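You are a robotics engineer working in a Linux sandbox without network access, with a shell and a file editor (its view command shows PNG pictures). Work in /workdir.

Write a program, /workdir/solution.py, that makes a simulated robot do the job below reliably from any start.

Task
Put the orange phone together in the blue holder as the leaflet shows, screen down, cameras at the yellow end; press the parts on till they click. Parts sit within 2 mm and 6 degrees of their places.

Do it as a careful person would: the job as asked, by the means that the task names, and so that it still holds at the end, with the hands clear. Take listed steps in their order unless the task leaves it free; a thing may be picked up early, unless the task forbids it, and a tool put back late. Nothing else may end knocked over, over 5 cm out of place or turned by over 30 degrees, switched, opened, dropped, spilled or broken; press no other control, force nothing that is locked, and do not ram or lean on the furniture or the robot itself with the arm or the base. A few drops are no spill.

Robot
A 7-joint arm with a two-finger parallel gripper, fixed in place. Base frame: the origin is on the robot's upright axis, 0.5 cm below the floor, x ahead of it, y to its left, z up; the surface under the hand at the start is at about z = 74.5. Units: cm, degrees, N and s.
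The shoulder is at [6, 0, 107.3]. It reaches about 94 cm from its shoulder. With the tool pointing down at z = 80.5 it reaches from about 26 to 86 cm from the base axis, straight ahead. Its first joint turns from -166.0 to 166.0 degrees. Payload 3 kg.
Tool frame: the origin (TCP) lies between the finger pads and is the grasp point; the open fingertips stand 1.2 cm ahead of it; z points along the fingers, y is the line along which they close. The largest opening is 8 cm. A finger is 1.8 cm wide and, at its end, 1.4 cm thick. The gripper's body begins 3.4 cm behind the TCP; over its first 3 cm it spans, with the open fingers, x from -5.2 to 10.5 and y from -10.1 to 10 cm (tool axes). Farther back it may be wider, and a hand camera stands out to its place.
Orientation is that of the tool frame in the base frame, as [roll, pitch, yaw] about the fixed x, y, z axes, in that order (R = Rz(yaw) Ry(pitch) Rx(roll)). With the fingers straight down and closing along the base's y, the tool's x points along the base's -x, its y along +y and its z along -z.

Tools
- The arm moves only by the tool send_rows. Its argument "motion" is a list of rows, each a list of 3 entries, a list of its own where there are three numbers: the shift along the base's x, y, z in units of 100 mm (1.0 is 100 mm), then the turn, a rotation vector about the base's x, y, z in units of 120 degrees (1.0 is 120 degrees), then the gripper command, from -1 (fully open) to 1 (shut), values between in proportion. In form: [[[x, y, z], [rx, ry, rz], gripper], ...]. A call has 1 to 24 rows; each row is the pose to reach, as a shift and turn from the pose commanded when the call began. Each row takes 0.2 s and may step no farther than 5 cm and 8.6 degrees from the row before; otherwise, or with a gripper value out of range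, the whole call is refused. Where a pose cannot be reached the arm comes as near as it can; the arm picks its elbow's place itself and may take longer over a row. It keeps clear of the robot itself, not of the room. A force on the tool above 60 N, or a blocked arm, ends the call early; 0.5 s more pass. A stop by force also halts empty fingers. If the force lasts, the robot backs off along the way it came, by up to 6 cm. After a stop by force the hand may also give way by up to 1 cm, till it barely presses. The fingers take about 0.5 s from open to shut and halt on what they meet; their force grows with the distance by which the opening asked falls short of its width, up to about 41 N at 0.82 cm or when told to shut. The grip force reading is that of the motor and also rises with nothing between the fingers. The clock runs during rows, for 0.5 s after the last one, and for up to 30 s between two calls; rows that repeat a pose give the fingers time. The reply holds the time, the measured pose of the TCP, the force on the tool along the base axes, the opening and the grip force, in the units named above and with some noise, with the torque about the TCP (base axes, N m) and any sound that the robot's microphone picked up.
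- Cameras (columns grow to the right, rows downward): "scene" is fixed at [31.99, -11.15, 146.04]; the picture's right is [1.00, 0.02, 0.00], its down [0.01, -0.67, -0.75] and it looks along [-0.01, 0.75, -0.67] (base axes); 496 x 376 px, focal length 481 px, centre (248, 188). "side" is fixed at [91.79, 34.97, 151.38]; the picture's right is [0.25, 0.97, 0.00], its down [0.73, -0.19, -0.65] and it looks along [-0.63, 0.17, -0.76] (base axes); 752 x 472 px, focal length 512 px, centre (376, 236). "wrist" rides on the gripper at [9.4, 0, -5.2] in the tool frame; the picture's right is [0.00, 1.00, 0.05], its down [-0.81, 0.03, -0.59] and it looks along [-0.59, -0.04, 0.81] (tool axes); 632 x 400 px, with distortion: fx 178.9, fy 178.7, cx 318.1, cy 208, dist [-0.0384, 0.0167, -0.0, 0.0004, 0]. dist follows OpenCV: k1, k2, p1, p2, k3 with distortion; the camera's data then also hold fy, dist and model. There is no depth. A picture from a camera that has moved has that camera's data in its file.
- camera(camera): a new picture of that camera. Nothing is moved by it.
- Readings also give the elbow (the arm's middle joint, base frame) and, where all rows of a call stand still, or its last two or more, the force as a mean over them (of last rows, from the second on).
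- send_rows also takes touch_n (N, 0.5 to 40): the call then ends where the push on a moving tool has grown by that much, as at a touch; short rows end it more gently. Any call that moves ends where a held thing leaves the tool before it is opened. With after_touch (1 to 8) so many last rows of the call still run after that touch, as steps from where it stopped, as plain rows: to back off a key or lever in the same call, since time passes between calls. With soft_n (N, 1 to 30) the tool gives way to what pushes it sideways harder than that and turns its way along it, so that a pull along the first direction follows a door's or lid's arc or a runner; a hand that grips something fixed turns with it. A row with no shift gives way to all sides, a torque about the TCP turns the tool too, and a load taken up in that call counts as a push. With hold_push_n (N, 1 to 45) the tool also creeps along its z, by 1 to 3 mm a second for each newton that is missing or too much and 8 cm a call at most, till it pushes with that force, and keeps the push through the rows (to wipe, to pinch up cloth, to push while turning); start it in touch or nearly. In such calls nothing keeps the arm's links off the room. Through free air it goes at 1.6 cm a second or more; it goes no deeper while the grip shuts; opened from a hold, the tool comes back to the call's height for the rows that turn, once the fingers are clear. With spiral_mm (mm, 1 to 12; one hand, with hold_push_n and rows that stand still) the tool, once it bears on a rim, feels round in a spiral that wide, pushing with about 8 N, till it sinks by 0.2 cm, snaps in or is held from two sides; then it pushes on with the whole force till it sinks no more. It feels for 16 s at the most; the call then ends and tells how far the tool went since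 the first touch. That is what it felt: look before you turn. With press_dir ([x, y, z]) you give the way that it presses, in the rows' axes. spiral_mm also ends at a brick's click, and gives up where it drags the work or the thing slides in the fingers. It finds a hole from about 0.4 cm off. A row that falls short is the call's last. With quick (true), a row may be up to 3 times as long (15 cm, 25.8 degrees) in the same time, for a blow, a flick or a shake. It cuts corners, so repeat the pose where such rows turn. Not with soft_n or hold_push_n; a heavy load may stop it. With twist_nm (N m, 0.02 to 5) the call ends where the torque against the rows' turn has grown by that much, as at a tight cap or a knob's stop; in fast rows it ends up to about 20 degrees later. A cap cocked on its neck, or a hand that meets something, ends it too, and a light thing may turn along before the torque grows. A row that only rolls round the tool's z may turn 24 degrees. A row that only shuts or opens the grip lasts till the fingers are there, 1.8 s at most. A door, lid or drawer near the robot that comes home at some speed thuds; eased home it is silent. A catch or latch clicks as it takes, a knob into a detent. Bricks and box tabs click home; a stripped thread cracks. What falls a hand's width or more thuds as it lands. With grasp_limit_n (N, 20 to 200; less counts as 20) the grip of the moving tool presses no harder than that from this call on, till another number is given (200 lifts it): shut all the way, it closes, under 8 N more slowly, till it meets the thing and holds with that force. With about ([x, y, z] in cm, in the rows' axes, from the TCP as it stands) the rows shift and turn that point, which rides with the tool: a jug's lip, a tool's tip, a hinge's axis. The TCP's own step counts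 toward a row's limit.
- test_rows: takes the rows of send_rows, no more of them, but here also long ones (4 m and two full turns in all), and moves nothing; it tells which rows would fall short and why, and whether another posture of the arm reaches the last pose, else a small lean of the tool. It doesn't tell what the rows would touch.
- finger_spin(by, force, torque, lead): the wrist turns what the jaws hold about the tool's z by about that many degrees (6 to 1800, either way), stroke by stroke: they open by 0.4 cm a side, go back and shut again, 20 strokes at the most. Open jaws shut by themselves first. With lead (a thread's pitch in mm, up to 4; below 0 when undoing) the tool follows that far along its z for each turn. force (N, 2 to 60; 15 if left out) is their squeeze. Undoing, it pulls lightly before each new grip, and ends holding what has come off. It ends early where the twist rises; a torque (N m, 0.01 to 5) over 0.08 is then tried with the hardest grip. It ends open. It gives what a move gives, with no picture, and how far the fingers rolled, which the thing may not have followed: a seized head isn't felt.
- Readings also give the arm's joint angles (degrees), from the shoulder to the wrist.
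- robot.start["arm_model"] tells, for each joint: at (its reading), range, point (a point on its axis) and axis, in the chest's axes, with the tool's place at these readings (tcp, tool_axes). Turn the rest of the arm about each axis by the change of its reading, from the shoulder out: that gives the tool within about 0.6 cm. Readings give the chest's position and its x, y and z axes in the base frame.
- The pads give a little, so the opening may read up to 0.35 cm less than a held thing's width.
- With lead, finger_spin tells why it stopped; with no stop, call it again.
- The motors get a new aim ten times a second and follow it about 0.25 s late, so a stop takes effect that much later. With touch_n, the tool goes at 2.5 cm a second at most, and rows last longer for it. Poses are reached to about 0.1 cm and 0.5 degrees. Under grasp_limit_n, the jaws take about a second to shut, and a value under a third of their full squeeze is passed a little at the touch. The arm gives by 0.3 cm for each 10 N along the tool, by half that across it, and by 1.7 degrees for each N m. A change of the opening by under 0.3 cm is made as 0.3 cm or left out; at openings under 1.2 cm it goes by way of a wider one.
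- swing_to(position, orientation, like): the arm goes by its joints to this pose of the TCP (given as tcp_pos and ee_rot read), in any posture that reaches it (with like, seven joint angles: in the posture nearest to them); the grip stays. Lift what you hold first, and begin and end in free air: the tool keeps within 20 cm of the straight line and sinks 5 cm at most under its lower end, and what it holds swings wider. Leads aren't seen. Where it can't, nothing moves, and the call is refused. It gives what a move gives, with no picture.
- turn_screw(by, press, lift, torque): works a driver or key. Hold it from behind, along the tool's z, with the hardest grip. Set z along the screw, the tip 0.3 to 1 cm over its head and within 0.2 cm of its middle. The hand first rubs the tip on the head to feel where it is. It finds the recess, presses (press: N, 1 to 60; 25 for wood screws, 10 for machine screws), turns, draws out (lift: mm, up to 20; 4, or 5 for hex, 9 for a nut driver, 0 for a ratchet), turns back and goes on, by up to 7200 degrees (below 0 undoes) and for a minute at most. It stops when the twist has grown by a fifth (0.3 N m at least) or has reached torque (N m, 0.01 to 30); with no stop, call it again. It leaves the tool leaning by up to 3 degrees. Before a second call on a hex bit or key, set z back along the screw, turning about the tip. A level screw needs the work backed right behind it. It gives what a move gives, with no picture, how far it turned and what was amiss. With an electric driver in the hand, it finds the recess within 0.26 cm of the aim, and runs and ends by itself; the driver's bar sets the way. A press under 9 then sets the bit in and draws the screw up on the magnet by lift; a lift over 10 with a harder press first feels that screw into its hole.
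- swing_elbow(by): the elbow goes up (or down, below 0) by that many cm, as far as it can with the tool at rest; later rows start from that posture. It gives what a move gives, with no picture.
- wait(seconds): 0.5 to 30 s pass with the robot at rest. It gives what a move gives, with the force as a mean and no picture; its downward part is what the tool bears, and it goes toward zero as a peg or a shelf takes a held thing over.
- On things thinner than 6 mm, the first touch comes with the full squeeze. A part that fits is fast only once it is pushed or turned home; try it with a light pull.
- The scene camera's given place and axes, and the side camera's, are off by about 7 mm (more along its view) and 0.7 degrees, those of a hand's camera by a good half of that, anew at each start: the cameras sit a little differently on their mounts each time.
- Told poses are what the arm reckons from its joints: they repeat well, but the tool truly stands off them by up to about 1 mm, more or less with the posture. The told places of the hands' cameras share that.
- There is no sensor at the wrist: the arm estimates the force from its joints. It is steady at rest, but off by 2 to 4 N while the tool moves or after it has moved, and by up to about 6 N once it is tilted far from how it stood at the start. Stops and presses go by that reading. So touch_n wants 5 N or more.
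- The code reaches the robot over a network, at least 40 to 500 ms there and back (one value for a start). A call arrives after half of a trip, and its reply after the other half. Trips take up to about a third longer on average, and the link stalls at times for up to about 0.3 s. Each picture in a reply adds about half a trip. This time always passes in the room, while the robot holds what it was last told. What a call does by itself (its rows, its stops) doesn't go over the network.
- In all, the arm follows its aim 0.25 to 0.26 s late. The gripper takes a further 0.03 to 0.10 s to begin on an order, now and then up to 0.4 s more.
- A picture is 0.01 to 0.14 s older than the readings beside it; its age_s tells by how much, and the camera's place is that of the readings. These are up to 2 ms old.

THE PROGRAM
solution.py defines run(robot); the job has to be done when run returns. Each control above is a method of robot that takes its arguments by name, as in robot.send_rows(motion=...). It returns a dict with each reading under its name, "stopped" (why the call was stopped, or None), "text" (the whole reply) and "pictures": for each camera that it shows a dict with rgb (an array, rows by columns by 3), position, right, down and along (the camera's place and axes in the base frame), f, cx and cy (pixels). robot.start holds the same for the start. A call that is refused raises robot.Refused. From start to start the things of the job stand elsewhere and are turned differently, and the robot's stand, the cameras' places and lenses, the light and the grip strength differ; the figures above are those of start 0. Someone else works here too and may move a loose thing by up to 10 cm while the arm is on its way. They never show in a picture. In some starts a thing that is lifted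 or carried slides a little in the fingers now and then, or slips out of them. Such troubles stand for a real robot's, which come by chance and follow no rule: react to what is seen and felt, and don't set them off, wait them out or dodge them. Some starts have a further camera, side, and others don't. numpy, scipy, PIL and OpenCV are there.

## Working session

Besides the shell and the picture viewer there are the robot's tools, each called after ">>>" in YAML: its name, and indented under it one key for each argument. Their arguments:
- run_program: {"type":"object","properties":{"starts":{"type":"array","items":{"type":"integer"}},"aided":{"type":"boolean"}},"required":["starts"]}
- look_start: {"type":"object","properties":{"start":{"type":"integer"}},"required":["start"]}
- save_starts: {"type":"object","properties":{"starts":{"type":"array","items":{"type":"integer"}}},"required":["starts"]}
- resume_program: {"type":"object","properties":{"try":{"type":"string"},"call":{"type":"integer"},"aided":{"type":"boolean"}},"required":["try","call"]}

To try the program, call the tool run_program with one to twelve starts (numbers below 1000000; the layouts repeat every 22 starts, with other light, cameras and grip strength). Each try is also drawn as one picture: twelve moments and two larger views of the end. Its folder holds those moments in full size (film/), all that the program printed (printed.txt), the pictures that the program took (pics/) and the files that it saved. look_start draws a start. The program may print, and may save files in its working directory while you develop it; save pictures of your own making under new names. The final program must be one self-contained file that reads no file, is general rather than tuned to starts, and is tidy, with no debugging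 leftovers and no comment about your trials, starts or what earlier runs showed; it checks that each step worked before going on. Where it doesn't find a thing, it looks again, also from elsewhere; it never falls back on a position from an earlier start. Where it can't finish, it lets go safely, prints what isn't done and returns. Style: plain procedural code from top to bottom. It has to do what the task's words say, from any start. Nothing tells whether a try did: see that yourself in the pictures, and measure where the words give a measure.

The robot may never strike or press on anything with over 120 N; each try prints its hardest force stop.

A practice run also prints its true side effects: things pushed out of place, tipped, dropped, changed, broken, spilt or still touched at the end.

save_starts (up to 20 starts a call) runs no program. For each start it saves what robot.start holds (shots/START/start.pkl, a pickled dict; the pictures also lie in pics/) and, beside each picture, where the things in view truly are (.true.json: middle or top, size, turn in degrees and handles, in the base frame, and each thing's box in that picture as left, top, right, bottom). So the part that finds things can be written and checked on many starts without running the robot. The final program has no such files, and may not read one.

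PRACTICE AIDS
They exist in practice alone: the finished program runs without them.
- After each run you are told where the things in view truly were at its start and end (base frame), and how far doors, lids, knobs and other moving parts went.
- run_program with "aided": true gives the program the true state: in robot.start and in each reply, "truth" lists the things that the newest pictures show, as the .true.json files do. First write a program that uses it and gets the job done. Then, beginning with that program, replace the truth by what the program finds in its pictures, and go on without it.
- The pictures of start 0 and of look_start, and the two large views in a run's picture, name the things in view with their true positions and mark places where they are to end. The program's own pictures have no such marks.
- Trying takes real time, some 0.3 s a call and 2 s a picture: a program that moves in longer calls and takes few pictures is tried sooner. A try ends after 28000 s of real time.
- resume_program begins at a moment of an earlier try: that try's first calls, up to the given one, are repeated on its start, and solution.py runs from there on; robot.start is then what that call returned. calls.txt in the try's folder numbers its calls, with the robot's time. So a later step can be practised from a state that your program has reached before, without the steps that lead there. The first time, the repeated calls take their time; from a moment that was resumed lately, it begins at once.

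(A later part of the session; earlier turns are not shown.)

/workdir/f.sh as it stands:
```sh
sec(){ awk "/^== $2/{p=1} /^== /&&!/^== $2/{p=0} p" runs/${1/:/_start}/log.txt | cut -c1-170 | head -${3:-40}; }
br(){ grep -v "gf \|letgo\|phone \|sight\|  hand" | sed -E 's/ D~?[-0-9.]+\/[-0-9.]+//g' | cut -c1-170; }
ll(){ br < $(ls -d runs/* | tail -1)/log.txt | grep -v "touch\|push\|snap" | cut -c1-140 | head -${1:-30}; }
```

```bash
cd /workdir && sed -n 330,820p src/7_work.py
```

```text
        if plan:
            cost += 6 * abs(np.sign(along) + (not upright))
            cost += 10 * (plan.width - plan.least) + 15 * (upright and turn % 180 != 0)
            cost += 100 * pose[:3, 2] @ direction(heading_and_lean(plan.pick)[0])     # top rolls up
            cost += 100 * sum(abs(pick[:3, 1] @ plan.pick[:3, 1]) > 0.95
                              and distance(pick, plan.pick) < 1.2 for pick in blocked)
            tips = np.vstack([square_grid(0.9, 0.1) + (0, side * (plan.width / 2 + 1.1), TIP)
                              for side in (-1, 1)])
            plans.append((cost + 300 * clutter(views, apply(plan.pick, tips)), plan))
    return min(plans, key=first)[1] if plans else None


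def footprint(job, name):
    """Points all over the underside and the top of the box round a part."""
    *sides, height = job.scale * size_of(name)
    steps = [np.linspace(-side / 2, side / 2, int(3 * side) + 2) for side in sides]
    return np.array(list(product(*steps, (0, height))))


def shoving_pose(job, edge, yaw, turn):
    """The shut hand just behind a point, ready to push it toward a yaw; None if out of reach.

    It pushes with the sides of both fingers or, with a quarter turn, with the back of one.
    """
    outward = bearing(job, edge)
    for angle in range(0, 31, 5):
        pose = hand_pose((0, 0, 0), outward + wrap(yaw + turn - outward, 180),
                         outward_lean(job, edge, angle))
        pose[:3, 3] = edge - (1.9 if turn else 1.4) * direction(yaw) - TIP * pose[:3, 2]
        pose = raised(pose, edge[2] - underside(pose, SHUT)[:, 2].min())
        if can_reach(job, pose):
            return pose
    return None


def tightness(job, name, pose):
    """How much room the best of the upright grips on a part would lack, also at the leaflet."""
    ground, places = ground_under(job, name, pose), grip_places(job, name, way_up(pose), True)
    picks = np.array([level_pose(ground[:3, 3], yaw_of(ground) + turn) @ grip_pose(y, z, 0)
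                      for turn, y, z, _, _ in places])
    *_, widths, least = np.transpose(places)
    room = clearance(job, name, np.array(list(map(underside, picks, widths))), 0.4)
    return (np.maximum(0, -room) + np.maximum(0, 1 - leaflet_gap(job, picks)) / 4
            + 0.3 * (widths - least)).min()


def plan_shove(job, name, pose):
    """Where the hand starts and how it moves, to push a part to where a grip has most room."""
    ground, body = ground_under(job, name, pose), apply(raised(pose, 0.2), footprint(job, name))
    centre, normal, options = ground[:3, 3], ground[:3, 2], []
    in_vain = [unit(way) for place, way in job.shoves if distance(place, pose) < 1]
    for yaw, length in product(yaw_of(job.holder) + np.arange(0, 360, 15), (2, 4, 7)):
        ahead, left = direction(yaw), direction(yaw + 90)
        askew, downhill = abs(wrap(yaw - yaw_of(ground), 90)), ahead @ normal
        outcome = (0.02 * length + 0.002 * askew - 0.3 * downhill
                   + 1.5 * tightness(job, name, make_pose((length - 1) * ahead) @ pose)
                   + sum(ahead @ other > 0.9 for other in in_vain))
        for turn, across in [*product([0], (-1, -0.5, 0, 0.5, 1)), *product([90], (-0.5, 0, 0.5))]:
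            edge, way = ((body - centre) @ ahead).min() * ahead + across * left, length * ahead
            edge[2] = 0.1 - edge @ normal / normal[2]
            start = shoving_pose(job, centre + edge, yaw, turn)
            if start is not None and can_reach(job, make_pose(way) @ start):
                swept = np.vstack([body, underside(start, SHUT)]) + np.linspace(0, way, 12)[:, None]
                in_the_way = -min(0, clearance(job, name, swept).min())
                options.append((outcome + in_the_way + 0.05 * abs(across), start, way))
    if not options:
        raise Trouble("it is out of reach")
    return min(options, key=first)[1:]


def swung_to(job, pose, points):
    """The hand's poses over these points, if it goes there without turning its wrist."""
    turns = bearing(job, points) - bearing(job, pose[:3, 3])
    poses = np.tile(pose, (len(points), 1, 1))
    poses[:, :3, :3] = Rotation.from_euler("z", turns[:, None], True).as_matrix() @ pose[:3, :3]
    poses[:, :2, 3] = points[:, :2]
    return poses


def summed_risk(risk, start):
    """For each cell of a map the least risk that adds up on a way there from the start cell."""
    total = np.full(risk.shape, np.inf)
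    total.flat[start] = 0
    cross = cv2.getStructuringElement(cv2.MORPH_CROSS, (3, 3))
    for _ in range(2 * len(risk)):
        total = np.minimum.reduce([total, cv2.erode(total, cross) + risk,
                                   cv2.erode(total, None) + 1.41 * risk])
    return total


def way_back(total, cell):
    """The cells that lead from one cell to the start of a map of summed risk."""
    neighbours = np.add.outer(len(total) * np.arange(-1, 2), np.arange(-1, 2)).ravel()
    cells = [cell]
    while total.flat[cells[-1]] > 0:
        cells.append(min((cells[-1] + neighbours) % total.size, key=total.item))
    return cells


def safest_route(job, name, plan):
    """Hand poses that carry a part low, and round the other things rather than over them.

    The hand goes out to a free spot, turns there, and goes on to where it puts the part.
    """
    cell, held = 0.5, apply(plan.held, footprint(job, name))
    grid = square_grid(35, cell) + (*(plan.pick + plan.put)[:2, 3] / 2, job.table + 0.55)
    danger = (2.5 / radius_of(name) * (height_above(job, fixtures(job), grid, 0.7) < 0)
              + 8 * (height_above(job, other_parts(job, name), grid, 0.7) < 0))
    danger += cv2.GaussianBlur(danger, (0, 0), 2)
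    points, risks = grid.reshape(-1, 3), []
    for pose in [plan.pick] + path(job, plan.pick, plan.put, np.inf):
        shadow = np.zeros((61, 61), np.uint8)
        columns, rows, _ = 30 + np.int32(np.round(pose[:3, :3] @ held.T / cell))
        shadow[rows, columns] = 1
        poses = swung_to(job, pose, points)
        barred = np.maximum(1.5 - leaflet_gap(job, poses), overreach(job, poses)).clip(0)
        risks.append(1 + cv2.dilate(danger, shadow) + 300 * barred.reshape(danger.shape))
    ends = plan.pick, plan.put
    totals = [summed_risk(risk, np.linalg.norm(points - end[:3, 3], axis=1).argmin())
              for risk, end in zip((risks[0], risks[-1]), ends)]
    turning_spot = (sum(totals) + sum(risks)).argmin()
    out, back = ([end, *swung_to(job, end, points[way_back(total, turning_spot)[::3][::-1]])]
                 for total, end in zip(totals, ends))
    poses = out + path(job, out[-1], back[-1], 3) + back[-2::-1]
    levels = []
    for pose in poses:
        lowest = np.concatenate([underside(pose, plan.width), apply(pose, held)])
        levels.append(pose[2, 3] + max(0.8 - clearance(job, name, lowest, 0.7),
                                       job.table + 2.9 - lowest[:, 2].min()))
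    levels = ndimage.grey_dilation(levels, structure=(-6, -4, -2, 0, 0, 0, 0, 0, -2, -4, -6))
    return [raised(pose, level - pose[2, 3]) for pose, level in zip(poses, levels)]


# ---------------------------------------------------------------------------
# Handling a part
# ---------------------------------------------------------------------------

def close_on(job, plan):
    """Shut the fingers on a part; bit by bit, as one of them may come up against a fixed thing."""
    for opening in np.arange(job.opening - 0.5, max(plan.least - 0.8, 0), -0.5):
        set_opening(job, opening)
        if np.hypot(*job.reading["contact_force"][:2]) > CAUGHT:
            raise Trouble(HEMMED_IN)
    job.holding = plan
    set_opening(job, max(plan.least - 1.2, 0))


def take(job, plan):
    """Grip a part. Gives the plan, corrected by where the fingers have really got it.

    Until the camera is checked on the frame, heights are less sure and the fingers go deeper.
    """
    aim = raised(plan.pick, 0 if job.mounted else -0.3)
    job.failed_grips.append(plan.pick)
    travel(job, plan.pick, plan.width + 1.0)
    move(job, raised(plan.pick, 1.0), step=0.5, touch_n=10)
    for gap in (1.0, 0.35):
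        job.opening, reached = plan.width + gap, aim
        if feel_down(job, aim) and feel_down(job, aim):
            reached = raised(aim, max(job.pose[2, 3] - aim[2, 3], 0))
            shift(job, (0, 0, 0.15), (0, 0, 0.3))
        if reached[2, 3] < plan.pick[2, 3] + 0.2:
            break
        move(job, raised(reached, 0.8))
    else:
        raise Trouble(HEMMED_IN)
    settle(job, reached, (0.1, 0.1, 0.04))
    close_on(job, plan)
    job.failed_grips = []
    error = make_pose(relative(plan.pick, job.pose)[:3, 3] * (1, 0, 1))
    return plan._replace(put=plan.put @ error, held=relative(error, plan.held))


def wiggle(job, radius):
    """Bear down lightly and circle, so that what is under the fingers finds its way in."""
    down = np.array([0, 0, -0.25])
    shift(job, *(down + radius * direction(angle) for angle in range(0, 541, 30)), down, down / 2)


def put_in(job, name, plan):
    """Lower a part into its seat, as far as the fingers can go."""
    lift = job.scale * PARTS[name].lift
    move(job, raised(plan.put, 0.7), step=1.0, rest=1)
    settle(job, raised(plan.put, 0.7), (0.03, 0.03, 0.1))
    if not feel_down(job, raised(plan.put, lift or 0.27)):
        settle(job, raised(plan.put, lift or 0.27))
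        if not lift:
            feel_down(job, make_pose(0.2 * downward(job)) @ plan.put)
    for radius in (0.15, 0.25, 0.4):
        if job.pose[2, 3] > plan.put[2, 3] + max(lift + 0.15, 0.22) and not job.clicks:
            wiggle(job, radius)


def put_down(job, plan):
    """Lower a part onto the table."""
    move(job, raised(plan.put, 1.0), step=0.5, touch_n=10)
    feel_down(job, raised(plan.put, -0.6))


def roll_over(job, name, plan):
    """Lay the hand back until the part in it will tip onto its next face, and lower it."""
    heading, _ = heading_and_lean(plan.put)
    corners = apply(plan.held, footprint(job, name))
    upside_down = way_up(plan.put @ plan.held) == UPSIDE_DOWN
    poses = []
    for angle in range(4, 113 if upside_down else 53, 6):
        pose = make_pose(turn=angle * direction(heading + 90)) @ plan.put
        pose[:3, 3] = plan.put[:3, 3]
        hand, part = (clearance(job, name, points, 0.7)
                      for points in (underside(pose, plan.width), apply(pose, corners)))
        if angle < 90 or part < hand + 1:
            poses.append(raised(pose, -min(hand, part)))
    follow(job, [raised(pose, 2) for pose in poses])
    feel_down(job, poses[-1])


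def let_go(job):
    """Ease the grip, open the fingers bit by bit until they pinch nothing, and draw the hand up."""
    job.holding, width = None, job.reading["opening"]
    for slack in (-0.3, 0.1):
        set_opening(job, max(width + slack, job.opening))
    for _ in range(3):
        set_opening(job, 1.15 * width + 0.38)
        width = job.reading["opening"]
        if job.reading["grasp_force"] < 6:
            break
    if tilt_of(job.pose) > 45:
        job.opening = FULL_OPENING
        move(job, job.pose @ make_pose((1, 0, -7)), step=0.7)
    draw_up(job, 1)


def shove(job, name, pose):
    """Push a part that the fingers can't get round from its side, to where they have room."""
    job.failed_grips = []
    job.failed_places.append(pose)
    start, way = plan_shove(job, name, pose)
    job.shoves.append((pose, way))
    travel(job, start, 0)
    move(job, raised(start, 1), step=0.5, touch_n=10)
    feel_down(job, raised(start, -0.6))
    short = job.pose[2, 3] - start[2, 3]
    if short < 0.3:
        shift(job, (0, 0, 0.2), (0, 0, 0.4))
        settle(job, raised(start, max(short + 0.15, -0.2)), 0.08)
        move(job, make_pose(way) @ job.pose, step=0.3, touch_n=10)
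        job.places[name] = make_pose(way) @ pose
    draw_up(job)


def carry(job, name, pose, aside=False):
    """Bring a part to its seat (True), or else to a place from where it can go there (False)."""
    direct = None if aside or job.failed_grips else plan_to_seat(job, name, pose)
    plan = direct or (len(job.failed_grips) < 3 and plan_to_table(job, name, pose))
    job.clicks = 0
    if not plan:
        shove(job, name, pose)
        return False
    try:
        plan = take(job, plan)
        route = safest_route(job, name, plan)
        if not (move(job, route[0], step=0.5, touch_n=CAUGHT) and follow(job, route + route[-1:])):
            raise Trouble("the hand was stopped on its way")
        if direct:
            put_in(job, name, plan)
        elif way_up(pose) != UPRIGHT and plan.put[2, 0] < -0.33:
            roll_over(job, name, plan)
        else:
            put_down(job, plan)
    except Trouble:
        if job.failed_grips:
            job.failed_places.append(pose)
        if job.holding:
            feel_down(job, raised(job.pose, -10))
        raise
    finally:
        pose = job.pose @ plan.held
        job.places[name] = raised(pose, -max(0, clearance(job, name, pose[None, :3, 3]) - 0.2))
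        let_go(job)
    return direct is not None


def set_aside(job, name):
    """Take a part out of its seat and lay it on the table."""
    for _ in range(4):
        job.places[name] = pose = find(job, name)
        if not covers(job, "holder", job.holder, pose[:3, 3]):
            return
        try:
            carry(job, name, pose, aside=True)
        except Trouble as trouble:
            print(f"{name}: {trouble}")
    raise Trouble(f"the {name} could not be taken out again")


def touch(job, place, press):
    """Set the fingertips on a part that lies at a place. Gives how much higher than that it is."""
    *spot, opening = job.scale * np.array(press)
    pose = fingertip_pose(job, apply(place, spot), yaw_of(job.phone))
    travel(job, pose, opening)
    move(job, raised(pose, 0.8), step=0.5, touch_n=10)
    for _ in range(2):
        if job.pose[2, 3] > pose[2, 3] + 0.15:
            feel_down(job, raised(pose, -0.5))
    return job.pose[2, 3] - pose[2, 3]


def push(job, force):
    """Press down harder and harder, to just past a click or to this force, and ease off.

    Gives how far the fingertips sank.
    """
    clicks, height, total = job.clicks, job.pose[2, 3], np.zeros(3)
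    for _ in range(14):
        felt, clicked = np.array(job.reading["contact_force"]), job.clicks > clicks
        step = np.clip((force - felt[2]) / 30, 0.2, 0.5) * downward(job) + 0.008 * felt * (1, 1, 0)
        shift(job, step / 2, step)
        total += step
        if clicked or job.reading["contact_force"][2] > force or job.reading["stopped"]:
            break
    sunk = height - job.pose[2, 3]
    if not job.reading["stopped"]:
        shift(job, *np.outer((-0.3, -0.6, -1, -1), total))
    return sunk


def sideways_misses(job, name, pose):
    """How far to a side of its place a part lies, at each spot at which it is pressed."""
    spots = job.scale * np.array(PARTS[name].presses)[:, :3]
    return np.abs(apply(relative(seat_of(job, name), pose), spots) - spots)[:, 0]


def nudge(job, name, pose):
    """Slide and turn a part that lies just off its seat into it, under the fingertips.

    On a part with a catch they barely bear, so that it doesn't click on the way.
    """
    part, seat, ((x, y, z), turn) = PARTS[name], seat_of(job, name), miss_of(job, name, pose)
    index, depth = (-1, 0.05) if part.catch else (sideways_misses(job, name, pose).argmax(), 0.2)
    *spot, opening = job.scale * np.array(part.presses[index])
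    end = fingertip_pose(job, apply(seat, spot), yaw_of(job.phone))
    turn -= np.clip(turn, -1.2 / radius_of(name), 1.2 / radius_of(name))
    start = seat @ level_pose((x, y, max(z - 0.2, 0)), turn) @ relative(seat, end)
    travel(job, start, opening)
    move(job, raised(start, 0.5), step=0.5, touch_n=10)
    settle(job, raised(start, 0.5))
    follow(job, [make_pose(depth * downward(job)) @ pose
                 for pose in [start] * 2 + path(job, start, end, 0.05) + [end]])
    if job.pose[2, 3] > end[2, 3] + 0.18 and not job.clicks:
        wiggle(job, 0.2)
    draw_up(job)


def lies_within(job, name, pose, shift_limit, turn_limit):
    miss, turn = miss_of(job, name, pose)
    return way_up(pose) == UPRIGHT and np.hypot(*miss[:2]) < shift_limit and abs(turn) < turn_limit


def straighten(job, name):
    """See that a part lies true before it is pressed: its catch would also hold it askew."""
    for _ in range(2):
        views = [] if job.clicks or not PARTS[name].catch else measure_phone(job, name)
        if not views:
            return
        seat = seat_of(job, name)[:3, 3]
        _, confidence, pose = locate(views, name, UPRIGHT, job.scale, seat, False)
        if confidence < SURE or lies_within(job, name, pose, *TRUE_ENOUGH):
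            return
        if not lies_within(job, name, pose, *NEAR_ENOUGH_TO_NUDGE):
            raise Trouble("it lies beside its seat")
        nudge(job, name, pose)


def is_seen_in_seat(job, name):
    pose = find(job, name)
    return lies_within(job, name, pose, 0.25, 3) and max(sideways_misses(job, name, pose)) < 0.125


def press_home(job, name):
    """Press a part that lies in its seat, and make sure that it is home."""
    part = PARTS[name]
    for press in part.presses:
        height = touch(job, seat_of(job, name), press)
        seated = -0.25 < height < 0.3
        if seated:
            height -= push(job, FIRM_PUSH if part.catch else LIGHT_PUSH)
        draw_up(job)
        if not seated or (height > 0.12 and not part.catch):
            raise Trouble("it does not lie in its seat")
    if part.catch and not job.clicks:
        raise Trouble("it did not click")
    if not part.catch and not is_seen_in_seat(job, name):
        raise Trouble("it lies beside its seat")


def open_catches(job):
    return sum(PARTS[name].catch for name in job.mounted) - job.catches


def close_catches(job):
    """Where a catch has popped open, press the parts again, the latest first, until all hold.

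    Gives the part that clicks each time and yet doesn't hold, if there is one.
    """
    for name in [name for name in job.mounted[::-1] if PARTS[name].catch]:
        clicks = []
        while open_catches(job) > 0 and all(clicks):
            if len(clicks) == 3:
                return name
            touch(job, seat_of(job, name), PARTS[name].presses[-1])
            push(job, FIRM_PUSH)
            draw_up(job)
            clicks.append(job.clicks)
            job.clicks = 0
    return None


def mount(job, name):
    """Get a part into its seat and press it home."""
    nudged, job.failed_places, job.shoves = False, [], []
    for _ in range(30):
        try:
            if job.mounted:
                measure_phone(job, name)
            job.places[name] = pose = find(job, name)
            nudged = (lies_within(job, name, pose, *NEAR_ENOUGH_TO_NUDGE)
                      and (job.clicks or not nudged))
            if nudged:
                nudge(job, name, pose)
            elif not carry(job, name, pose):
                continue
            straighten(job, name)
            press_home(job, name)
            job.mounted.append(name)
            job.clicks = 0
            return
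        except Trouble as trouble:
            print(f"{name}: {trouble}")
            if str(trouble) == NOT_FOUND:
                break
    raise Trouble(f"the {name} could not be put in")


def mount_battery(job):
    """Put the battery in over the loose strip. If the strip holds it up, it comes out again."""
    for attempt in range(4):
        if attempt:
            job.mounted.remove("battery")
            set_aside(job, "battery")
        if attempt or not is_seen_in_seat(job, "flex strip"):
            job.mounted.remove("flex strip")
            mount(job, "flex strip")
        mount(job, "battery")
        if close_catches(job) != "battery":
            return
    raise Trouble("the battery does not stay in")


def assemble(job):
    """Put the parts in, in the order of the leaflet."""
    for name in PARTS:
        if name == "battery":
            mount_battery(job)
        else:
            mount(job, name)
            close_catches(job)
        if name == "screen frame":
            job.phone = calibrate(job, name, job.phone)
    if open_catches(job) > 0:
        raise Trouble("a catch has popped open and did not take again")


def run(robot):
    job = begin(robot)
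    try:
        find_holder(job)
        find_leaflet(job)
        feel_holder(job)
        job.phone = job.holder = calibrate(job, "holder", job.holder)
        survey(job)
        assemble(job)
    except (Trouble, robot.Refused) as trouble:
        missing = [name for name in PARTS if name not in job.mounted]
        print(f"Not done: {trouble}. Parts not in the phone: {', '.join(missing) or 'none'}.")
    move(job, raised(job.pose, 10), step=0.5, touch_n=CAUGHT)
```

```bash
cd /workdir && cat devlog.py inject.py && for d in runs/075_*; do echo $d; grep -n "FORCE\|LOST" $d/log.txt | cut -c1-200; done
```

```text
# ---- development logging ----
import pickle, time
LOG=[];TXT=open('log.txt','w')
def say(*a): print(*a,file=TXT,flush=True)
def pk(v): return SimpleNamespace(**dict(vars(v),unknown=None,image=cv2.imencode('.png',np.clip(v.image,0,255).astype(np.uint8))[1],clear=np.packbits(v.clear>0)))
def keep(job,tag,views,**k): LOG.append(dict(tag=tag,views=[pk(v) for v in views],scale=job.scale,tool=job.pose,phone=job.phone,mounted=list(job.mounted),truth=D.truth,call=D.calls,**k));return len(LOG)-1
def mm(a): return ' '.join('%.1f'%(10*x) for x in a)
def ps(P): return '(%.2f %.2f %.2f) %.1f'%(*P[:3,3],yaw_of(P))
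def tru(name):
    t=[t for n,t in D.truth.items() if all(w in n for w in name.split())]
    return ' T%s %.0f/%.0f z%s'%(t[0]['centre'][:2],t[0]['yaw'],t[0]['tilt'],t[0]['foot_top_z']) if t else ''
D=SimpleNamespace(truth={},views=[],calls=0,tr='',job=None,states={})
def hook(f):
    old=globals()[f.__name__[2:]]
    globals()[f.__name__[2:]]=lambda *a,**k:f(old,*a,**k)
@hook
def h_take_view(old,job):
    v=old(job);D.views.append(v);D.views=D.views[-14:];return v
@hook
def h_send(old,job,steps,**k):
    try: old(job,steps,**k)
    finally: sent(job)
def sent(job):
    t=job.reading['text'];D.job=job;D.gf=getattr(D,'gf',[])[-4:]+[(job.reading['opening'],job.reading['grasp_force'])]
    x=[l[:60] for l in t.split('\n') if l.startswith('heard') or 'reach' in l or (l.startswith('stopped') and 'as much as' not in l)]
    D.q3=max(getattr(D,'q3',0),abs(job.reading['joint angles'][2]))
    if x: say('    !',D.calls,x,ps(job.pose))
    if 'passed its limit' in t: import traceback;say('    FORCE',t[t.index('passed its limit'):][:60],job.reading['opening'],[f.name for f in traceback.extract_stack() if f.name[:2] not in('h_','<l')][-6:-1])
    D.tr+=' %.0f/%.0f:%.1f'%(job.reading['contact_force'][2],np.dot(job.reading['contact_force'],direction(bearing(job,job.pose[:3,3]))),(job.pose[2,3]-getattr(D,'z',0))*10)
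@hook
def h_fit_camera(old,views,name,scale,guess):
    r=old(views,name,scale,guess);say('cal',keep(D.job,'c '+name,views,name=name,pose=r[2]),name,'%.2f s=%.4f'%r[:2],ps(r[2]),r[3][:3,3].round(2),turn_between(np.eye(4),r[3]).round(2),'f',views[0].focal[0]);return r
@hook
def h_explanations(old,job,views,name,ways,centre,tilted):
    r=old(job,views,name,ways,centre,tilted);D.iv=views,centre
    D.ex+=''.join(' %s%s%.2f/%.2f'%('UDxy'[WAYS_UP.index(w)],'~'*tilted,m,c) for w,(m,c,_) in zip(ways,r));return r
@hook
def h_inspect(old,job,name,*a):
    D.ex='';D.iv=[],None;r=old(job,name,*a);m,t=miss_of(job,name,r[1])
    say('  loc',keep(job,'l '+name,D.iv[0],name=name,pose=r[1],args=(job.scale,D.iv[1])),D.ex,ps(r[1]),'tilt %.0f'%np.degrees(np.arccos(np.clip(r[1][2,2],-1,1))),('miss '+mm(m)+' %.1f'%t) if np.linalg.norm(m)<3 else '',tru(name));return r
@hook
def h_measure_phone(old,job,name):
    P=job.phone
    try: return old(job,name)
    finally: d=relative(P,job.phone);say('  phone',keep(job,'p '+name,D.views[-2:],name=name,pose=seat_of(job,name)),mm(d[:2,3]),'%.2f'%yaw_of(d),'share %.2f'%D.share)
@hook
def h_fit(old,*a):
    r=old(*a);D.share=r[0];return r
@hook
def h_sightings(old,job,view,spot,*a):
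    r=old(job,view,spot,*a)
    if r: i=keep(job,'s '+r[0][1],D.views[-1:],name=r[0][1],pose=max(r,key=first)[2],spot=spot,holder=job.holder)
    if 0<len(r)<6: say('  sight',i,*['%.2f (%.1f %.1f)'%(c,*P[:2,3]) for c,_,P in r])
    return r
@hook
def h_survey(old,job):
    old(job);say('survey',{n:ps(p) for n,p in job.places.items()});say('leaflet',ps(relative(job.holder,job.leaflet)))
@hook
def h_take(old,job,plan):
    D.plan=plan;D.before=None
    try: D.plan=old(job,plan);D.before=take_view(job);return D.plan
    finally: say('  take',D.calls,'off',mm((job.pose-plan.pick)[:3,3]),'open %.2f/%.2f'%(job.reading['opening'],plan.width),'lean %.0f wrist %.0f'%(tilt_of(plan.pick),wrist_turn(job,plan.pick)));D.tp=job.pose
@hook
def h_put_in(old,job,name,plan):
    before,after=D.before,take_view(job)
    a=fit([before],DRAWINGS[name],job.scale,D.tp@plan.held,(.02,.2,.02,2,.5,2));b=fit([after],DRAWINGS[name],job.scale,job.pose@plan.held,(.02,.2,.02,2,.5,2))
    o=''
    for (q,P),T in ((a,D.tp),(b,job.pose)): d=relative(T@plan.held,P);o+=' | %.2f y%.1f r%.1f'%(q,10*d[1,3],turn_between(np.eye(4),d)[0])
    say('  hand',keep(job,'h '+name,[before,after],name=name,pose=job.pose@plan.held,poses=[D.tp@plan.held,job.pose@plan.held],held=plan.held),o,ps(job.pose@plan.held),tru(name))
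    return old(job,name,plan)
@hook
def h_let_go(old,job):
    say('  letgo',D.calls,mm(job.phone[:3,:3].T@(job.pose-D.plan.put)[:3,3]),job.reading['contact_force']);D.gf=[];old(job);say('   gf',D.gf)
@hook
def h_touch(old,job,*a):
    r=old(job,*a);say('  touch',D.calls,mm([r]),'lean %.0f'%tilt_of(job.pose));return r
@hook
def h_nudge(old,job,*a):
    D.tr='';old(job,*a);say('  nudge',D.calls,D.tr)
_print=print
def print(*a,**k):
    _print(*a,**k)
    if not k: _print('  **',D.calls,*a,file=TXT,flush=True)
@hook
def h_wiggle(old,job,*a):
    z=job.pose[2,3];old(job,*a);say('  wiggle',a,mm([job.pose[2,3]-z]))
@hook
def h_fingertip_pose(old,*a):
    r=old(*a);D.z=r[2,3];D.fp=r;return r
@hook
def h_push(old,job,*a):
    D.tr='';z=job.pose[2,3];r=old(job,*a);say('  push',D.calls,D.tr);return r
@hook
def h_find(old,job,name):
    D.states[D.calls]=(D.calls,pickle.dumps({k:v for k,v in vars(job).items() if k not in('robot','reading','bare_spots')}));return old(job,name)
@hook
def h_mount(old,job,name):
    say('==',name,'call',D.calls,'t',job.reading['t'],'q3',getattr(D,'q3',0));D.q3=0;D.states[name]=(D.calls,pickle.dumps({k:v for k,v in vars(job).items() if k not in('robot','reading','bare_spots')}));D.states['bare']=np.float16(job.bare_spots[job.bare_spots[:,2]>.7])
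    return old(job,name)
class Counting:
    def __init__(s,r): s.r=r;s.start=r.start;s.Refused=r.Refused
    def __getattr__(s,n):
        def f(**k):
            D.calls+=1;r=getattr(s.r,n)(**k)
            if n=='camera': D.truth={t['name']:t for t in r.get('truth') or []}
            return r
        return f
@hook
def h_run(old,robot):
    try: (resume if 'resume' in globals() else old)(Counting(robot))
    finally: pickle.dump(LOG,open('log.pkl','wb'));pickle.dump(D.states,open('states.pkl','wb'));say('cpu',time.process_time())
@hook
def h_find(old,job,name):
    try: return old(job,name)
    except Trouble as t:
        if 'not found' in str(t): say('  LOST',name,tru(name));raise job.robot.Refused('lost')
        raise
@hook
def h_straighten(old,job,name):
    D.st=1
    try: old(job,name)
    finally: D.st=0
@hook
def h_locate(old,views,name,*a):
    r=old(views,name,*a)
    if getattr(D,'st',0):
        m,t=miss_of(D.job,name,r[2]);T=[t for n,t in D.truth.items() if all(w in n for w in name.split())];f=D.truth.get('screen frame')
        say('  seat %s: %.2f/%.2f'%(name,*r[:2]),mm(m),'%.1f'%t,*(['T',mm((np.subtract(T[0]['centre'],f['centre'])@D.job.phone[:3,:3]-D.job.scale*np.array(PARTS[name].seat))[:2]),wrap(T[0]['yaw']-f['yaw'],PARTS[name].period),T[0]['tilt']] if T and f else []))
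    return r
@hook
def h_close_catches(old,job):
    c=D.calls;r=old(job)
    if D.calls>c: print('re-pressed',job.mounted[-1],open_catches(job),r)
    return r
@hook
def h_swing_to_lookout(old,job):
    a=job.reading['joint angles'];P=job.pose;old(job);say('  SWING',D.calls,ps(P),a,job.reading['joint angles'])
@hook
def h_shove(old,job,name,pose):
    D.tr=''
    try: old(job,name,pose)
    finally: say('  SHOVE',D.calls,ps(pose),'->',ps(job.places[name]),D.tr)

# ---- fault injection (development only) ----
import random
D.drops={};D.route=None
@hook
def h_safest_route(old,job,name,plan):
    r=old(job,name,plan);n=D.drops[name]=D.drops.get(name,0)+1
    D.route=(name,len(r)+1) if n==1 or (n==2 and random.random()<.25) else None;return r
@hook
def h_follow(old,job,poses,**k):
    if not(D.route and job.holding and len(poses)==D.route[1] and not k): return old(job,poses,**k)
    name=D.route[0];D.route=None;u=random.random()
    s=np.cumsum([0]+[distance(a,b) for a,b in zip(poses,poses[1:])]);R=3+radius_of(name)
    d=random.uniform(0,2*R) if u<.45 else s[-1]-random.uniform(0,R+4) if u<.85 else random.uniform(0,s[-1])
    i=int(np.clip(np.searchsorted(s,d),1,len(poses)-1));a=max(0,i-6)
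    if a: old(job,poses[:a])
    g=1-2*job.opening/8;o=min(1,1-2*(job.reading['opening']+.5)/8);o=max(o,-1)
    P=poses[a:i+1]+(poses[i+1:i+3]+[poses[-1]]*2)[:2]
    rows=[[list((p[:3,3]-job.pose[:3,3])/10),list(turn_between(job.pose,p)/120),g if j<len(P)-3 else o] for j,p in enumerate(P)]
    if np.linalg.norm(rows[0][1])*120>8.4: rows=[[list(np.divide(rows[0][0],2)),list(np.divide(rows[0][1],2)),g]]+rows
    job.reading=job.robot.send_rows(motion=rows);job.pose=tool_pose(job.reading);listen(job,job.reading);job.holding=None;job.opening=(1-o)*4
    raise Trouble('DROP %.0f/%.0f'%(s[i],s[-1]))
@hook
def h_mount(old,job,name):
    try: return old(job,name)
    except (Trouble,job.robot.Refused) as t:
        if radius_of(name)>2.5 and name!='charging coil': raise
        print('FAILED',name,t);job.mounted.append(name);job.catches+=1;job.failed_grips=[];job.clicks=0
runs/075_start3015
421:    FORCE passed its limit at 62 N (the readings are from after the st 7.1 ['carry', 'take', 'feel_down', 'move', 'follow']
runs/075_start3016
323:  LOST flex strip  T[68.8, 31.9] 102/0 z[75.1, 75.9]
runs/075_start3017
runs/075_start3018
runs/075_start3019
185:  LOST charge board  T[49.9, -12.2] -77/24 z[73.7, 75.3]
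runs/075_start3020
395:    FORCE passed its limit at 82 N (the readings are from after the st 1.25 ['run', 'assemble', 'mount', 'carry', 'follow']
417:    FORCE passed its limit at 82 N (the readings are from after the st 0.0 ['run', 'assemble', 'mount', 'carry', 'follow']
725:    FORCE passed its limit at 62 N (the readings are from after the st 1.03 ['run', 'assemble', 'mount', 'carry', 'follow']
1157:    FORCE passed its limit at 60 N (the readings are from after the st 0.02 ['run', 'assemble', 'close_catches', 'push', 'shift']
2410:    FORCE passed its limit at 60 N (the readings are from after the st 0.0 ['run', 'assemble', 'close_catches', 'push', 'shift']
2582:  LOST battery  T[30.2, 55.4] -46/18 z[75.5, 78.3]
runs/075_start3021
215:    FORCE passed its limit at 60 N (the readings are from after the st 0.03 ['assemble', 'mount', 'press_home', 'push', 'shift']
255:    FORCE passed its limit at 60 N (the readings are from after the st 0.0 ['assemble', 'mount', 'press_home', 'push', 'shift']
460:  LOST back shell  T[34.3, 62.8] -42/35 z[74.6, 79.5]
runs/075_start3022
87:    FORCE passed its limit at 60 N (the readings are from after the st 0.04 ['assemble', 'mount', 'press_home', 'push', 'shift']
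770:  LOST large camera  T[57.2, 59.0] 177/0 z[74.7, 75.3]
runs/075_start3023
110:    FORCE passed its limit at 60 N (the readings are from after the st 0.01 ['assemble', 'mount', 'press_home', 'push', 'shift']
213:    FORCE passed its limit at 60 N (the readings are from after the st 0.0 ['assemble', 'mount', 'press_home', 'push', 'shift']
584:    FORCE passed its limit at 103 N (the readings are from after the s 0.03 ['assemble', 'mount', 'carry', 'move', 'follow']
```

```bash
cd /workdir && . ./f.sh; sed -n 560,600p runs/075_start3023/log.txt | cut -c1-220; echo ------; sed -n 375,425p runs/075_start3020/log.txt | br
```

```text
== vibration motor call 2212 t 3481.4 q3 24.6
  phone 377 0.0 -0.1 -0.03 share 0.53
  loc 378  U1.58/1.12 D0.02/-0.01 x0.38/0.36 y0.38/0.35 (56.13 47.30 75.09) -6.0 tilt 0   T[56.1, 47.4] -11/0 z[75.0, 75.5]
  take 2229 off -0.4 0.1 0.1 open 1.03/1.29 lean 0 wrist -4
  letgo 2233 0.3 -29.2 12.4 [-0.9, -0.9, 0.0]
   gf [(1.53, 0.1), (1.53, 0.0), (2.13, 0.0), (2.13, 0.1)]
  ** 2237 vibration motor: DROP 54/61
  phone 379 0.1 -0.2 -0.00 share 0.54
  loc 380  U-0.25/-0.06 D-0.09/-0.11 x0.10/0.07 y0.10/0.07 U~0.53/0.40 D~0.19/0.17 (28.48 68.02 76.23) -20.3 tilt 49   T[23.0, 60.6] 2/0 z[73.5, 73.9]
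  sight 381 0.85 (22.8 60.5) 0.80 (22.7 60.4) 0.48 (33.5 59.6) 0.48 (33.5 59.6)
  loc 382  U1.08/0.80 D0.74/0.87 x0.38/0.36 y0.39/0.36 U~1.17/0.86 D~0.74/0.86 (22.99 60.56 73.84) -0.0 tilt 0   T[23.0, 60.6] 2/0 z[73.5, 73.9]
  take 2262 off 0.3 0.3 -0.2 open 0.00/1.29 lean 0 wrist 1
  letgo 2262 19.5 -65.4 -27.3 [0.0, -1.9, -0.1]
   gf [(0.0, 47.4), (0.0, 47.4), (0.4, 0.1), (0.4, 0.2)]
  ** 2266 vibration motor: it is not in the fingers
  phone 383 -0.2 0.1 0.01 share 0.54
  loc 384  U1.13/0.79 D0.71/0.84 x0.29/0.26 y0.29/0.26 U~1.36/0.95 D~0.71/0.83 (22.90 60.49 73.67) -2.1 tilt 13   T[23.0, 60.6] 2/0 z[73.5, 73.9]
  take 2289 off -0.0 0.3 -0.2 open 1.06/1.29 lean 13 wrist 149
  letgo 2293 0.3 0.3 2.9 [0.2, -0.4, 0.2]
   gf [(1.09, 32.9), (1.15, 16.8), (1.65, 0.0), (1.65, 0.1)]
  phone 385 0.4 0.0 -0.06 share 0.54
  loc 386  U1.13/0.82 D0.74/0.87 x0.17/0.22 y0.03/0.16 U~1.32/0.92 D~0.74/0.86 (25.10 53.71 73.75) -0.0 tilt 0   T[25.1, 53.7] -35/0 z[73.5, 73.9]
  take 2314 off -0.6 -0.3 -0.3 open 1.11/1.29 lean 0 wrist 5
    ! 2315 ['stopped in row 2: the force on the tool passed its limit at '] (24.92 53.28 75.22) -105.0
    FORCE passed its limit at 103 N (the readings are from after the s 0.03 ['assemble', 'mount', 'carry', 'move', 'follow']
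  letgo 2315 77.7 -107.2 -26.7 [0.9, -0.8, 0.6]
   gf [(0.03, 0.0), (0.03, 0.1), (0.46, 0.0), (0.46, 0.0)]
  ** 2319 vibration motor: it is not in the fingers
  phone 387 -0.2 -0.1 0.04 share 0.55
  loc 388  U1.15/0.84 D0.74/0.87 x0.06/0.04 y0.11/0.09 U~1.29/0.91 D~0.73/0.85 (25.02 53.69 73.78) -0.0 tilt 0   T[25.0, 53.7] -26/0 z[73.5, 73.9]
  take 2334 off 0.2 -0.2 -0.0 open 0.00/1.29 lean 0 wrist 5
  letgo 2334 78.0 -107.8 -27.7 [-0.2, -0.1, 0.4]
   gf [(0.0, 47.1), (0.0, 47.4), (0.4, 0.1), (0.4, 0.1)]
  ** 2338 vibration motor: it is not in the fingers
  phone 389 0.0 0.1 -0.04 share 0.52
  loc 390  U1.21/0.83 D0.68/0.80 x-0.02/-0.04 y0.28/0.27 U~1.35/0.93 D~0.68/0.80 (25.02 53.67 73.47) -0.0 tilt 0   T[25.0, 53.7] -26/0 z[73.4, 73.9]
  take 2362 off -0.1 -0.4 -0.1 open 1.09/1.29 lean 0 wrist 35
  letgo 2366 -0.4 -0.1 0.2 [-0.7, -1.3, 1.3]
   gf [(1.12, 32.9), (1.17, 14.6), (1.66, 0.0), (1.66, 0.0)]
  phone 391 -0.1 0.0 0.08 share 0.55
  loc 392  U1.18/0.86 D0.74/0.87 x0.32/0.27 y0.21/0.23 (21.95 59.72 73.85) 0.0 tilt 0   T[21.9, 59.8] -64/0 z[73.5, 73.9]
------
  loc 248  U0.13/0.14 x0.29/0.26 y0.23/0.35 U~-0.09/-0.04 (39.27 53.32 76.33) 137.1 tilt 90   T[49.1, 73.0] -40/56 z[77.0, 78.2]
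  loc 250  U0.10/0.12 x0.22/0.19 y0.36/0.33 U~-0.06/-0.00 (39.83 53.28 75.55) 47.9 tilt 90   T[49.1, 73.0] -40/56 z[77.0, 78.2]
  loc 252  U-0.09/0.00 x0.29/0.26 y0.40/0.38 U~0.05/0.10 (26.59 67.08 75.46) 67.1 tilt 90   T[49.1, 73.0] -40/56 z[77.0, 78.2]
  loc 254  U-0.02/0.07 x0.18/0.15 y0.21/0.18 U~0.05/0.02 (44.28 61.86 75.64) 46.3 tilt 180   T[49.1, 73.0] -40/56 z[77.0, 78.2]
  loc 256  U0.12/0.11 x0.17/0.24 y0.08/0.20 U~0.08/0.03 (24.63 69.12 75.92) -23.6 tilt 180   T[49.1, 73.0] -40/56 z[77.0, 78.2]
  loc 258  U-0.07/0.05 x0.25/0.22 y0.27/0.24 U~-0.17/-0.07 (43.81 61.17 75.93) 46.9 tilt 90   T[49.1, 73.0] -40/56 z[77.0, 78.2]
  loc 260  U-0.05/0.10 x0.09/0.14 y0.10/0.01 U~0.40/0.36 (41.37 68.16 76.42) -31.1 tilt 14   T[49.1, 73.0] -40/56 z[77.0, 78.2]
  loc 262  U0.47/0.42 x0.46/0.42 y0.62/0.60 U~0.37/0.38 (40.08 66.27 77.96) 50.4 tilt 90   T[49.1, 73.0] -40/56 z[77.0, 78.2]
  loc 263  U0.44/0.41 x0.32/0.29 y0.32/0.29 U~0.28/0.36 (40.98 67.03 77.60) -40.3 tilt 0   T[49.1, 73.0] -40/56 z[77.0, 78.2]
  loc 265  U0.07/0.12 x0.34/0.31 y0.35/0.32 U~0.06/0.15 (59.57 49.58 76.16) 48.3 tilt 180   T[49.1, 73.0] -40/56 z[77.0, 78.2]
  take 1571 off -0.4 -0.3 -0.3 open 0.89/1.11 lean 27 wrist 96
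    ! 1573 ['stopped in row 19: the force on the tool passed its limit at'] (40.72 41.45 78.56) -40.0
    FORCE passed its limit at 82 N (the readings are from after the st 1.25 ['run', 'assemble', 'mount', 'carry', 'follow']
  ** 1578 small camera: the hand was stopped on its way
  loc 267  U0.15/0.16 x0.11/0.08 y0.46/0.58 U~0.03/0.12 (41.20 40.82 74.86) 90.0 tilt 90   T[49.1, 73.0] -40/56 z[77.0, 78.2]
  loc 268  U0.13/0.17 x0.56/0.68 y0.58/0.70 U~0.07/0.11 (40.85 41.07 74.86) -0.9 tilt 90   T[49.1, 73.0] -40/56 z[77.0, 78.2]
  take 1603 off -0.2 -0.1 17.9 open 1.50/1.11 lean 18 wrist 130
  ** 1607 small camera: the fingers met something beside it
  loc 270  U0.12/0.16 x0.51/0.63 y0.51/0.63 U~0.03/0.08 (40.86 41.06 74.86) -0.9 tilt 90   T[49.1, 73.0] -40/56 z[77.0, 78.2]
  take 1633 off 0.3 -0.3 17.5 open 1.60/1.27 lean 21 wrist 159
  ** 1637 small camera: the fingers met something beside it
  loc 272  U0.04/0.09 x0.43/0.55 y0.45/0.57 U~0.01/0.07 (41.16 41.04 76.30) 1.1 tilt 180   T[49.1, 73.0] -40/56 z[77.0, 78.2]
  loc 273  U0.17/0.19 x0.56/0.68 y0.46/0.58 U~0.03/0.14 (40.38 41.06 75.75) 90.8 tilt 90   T[49.1, 73.0] -40/56 z[77.0, 78.2]
  take 1667 off 0.1 0.0 0.5 open 1.06/1.11 lean 21 wrist 131
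    ! 1669 ['stopped in row 5: the force on the tool passed its limit at '] (38.25 41.52 78.63) 2.9
    FORCE passed its limit at 82 N (the readings are from after the st 0.0 ['run', 'assemble', 'mount', 'carry', 'follow']
  ** 1673 small camera: it is not in the fingers
  loc 275  U0.11/0.17 x0.42/0.54 y0.46/0.58 U~0.14/0.15 (39.38 41.02 74.86) 88.4 tilt 90   T[49.1, 73.0] -40/55 z[76.9, 78.2]
  loc 276  U0.03/0.10 x0.57/0.69 y0.43/0.55 U~0.07/0.13 (38.89 41.32 75.31) 88.9 tilt 90   T[49.1, 73.0] -40/55 z[76.9, 78.2]
  take 1699 off -0.9 0.2 18.1 open 1.44/1.11 lean 27 wrist 128
```

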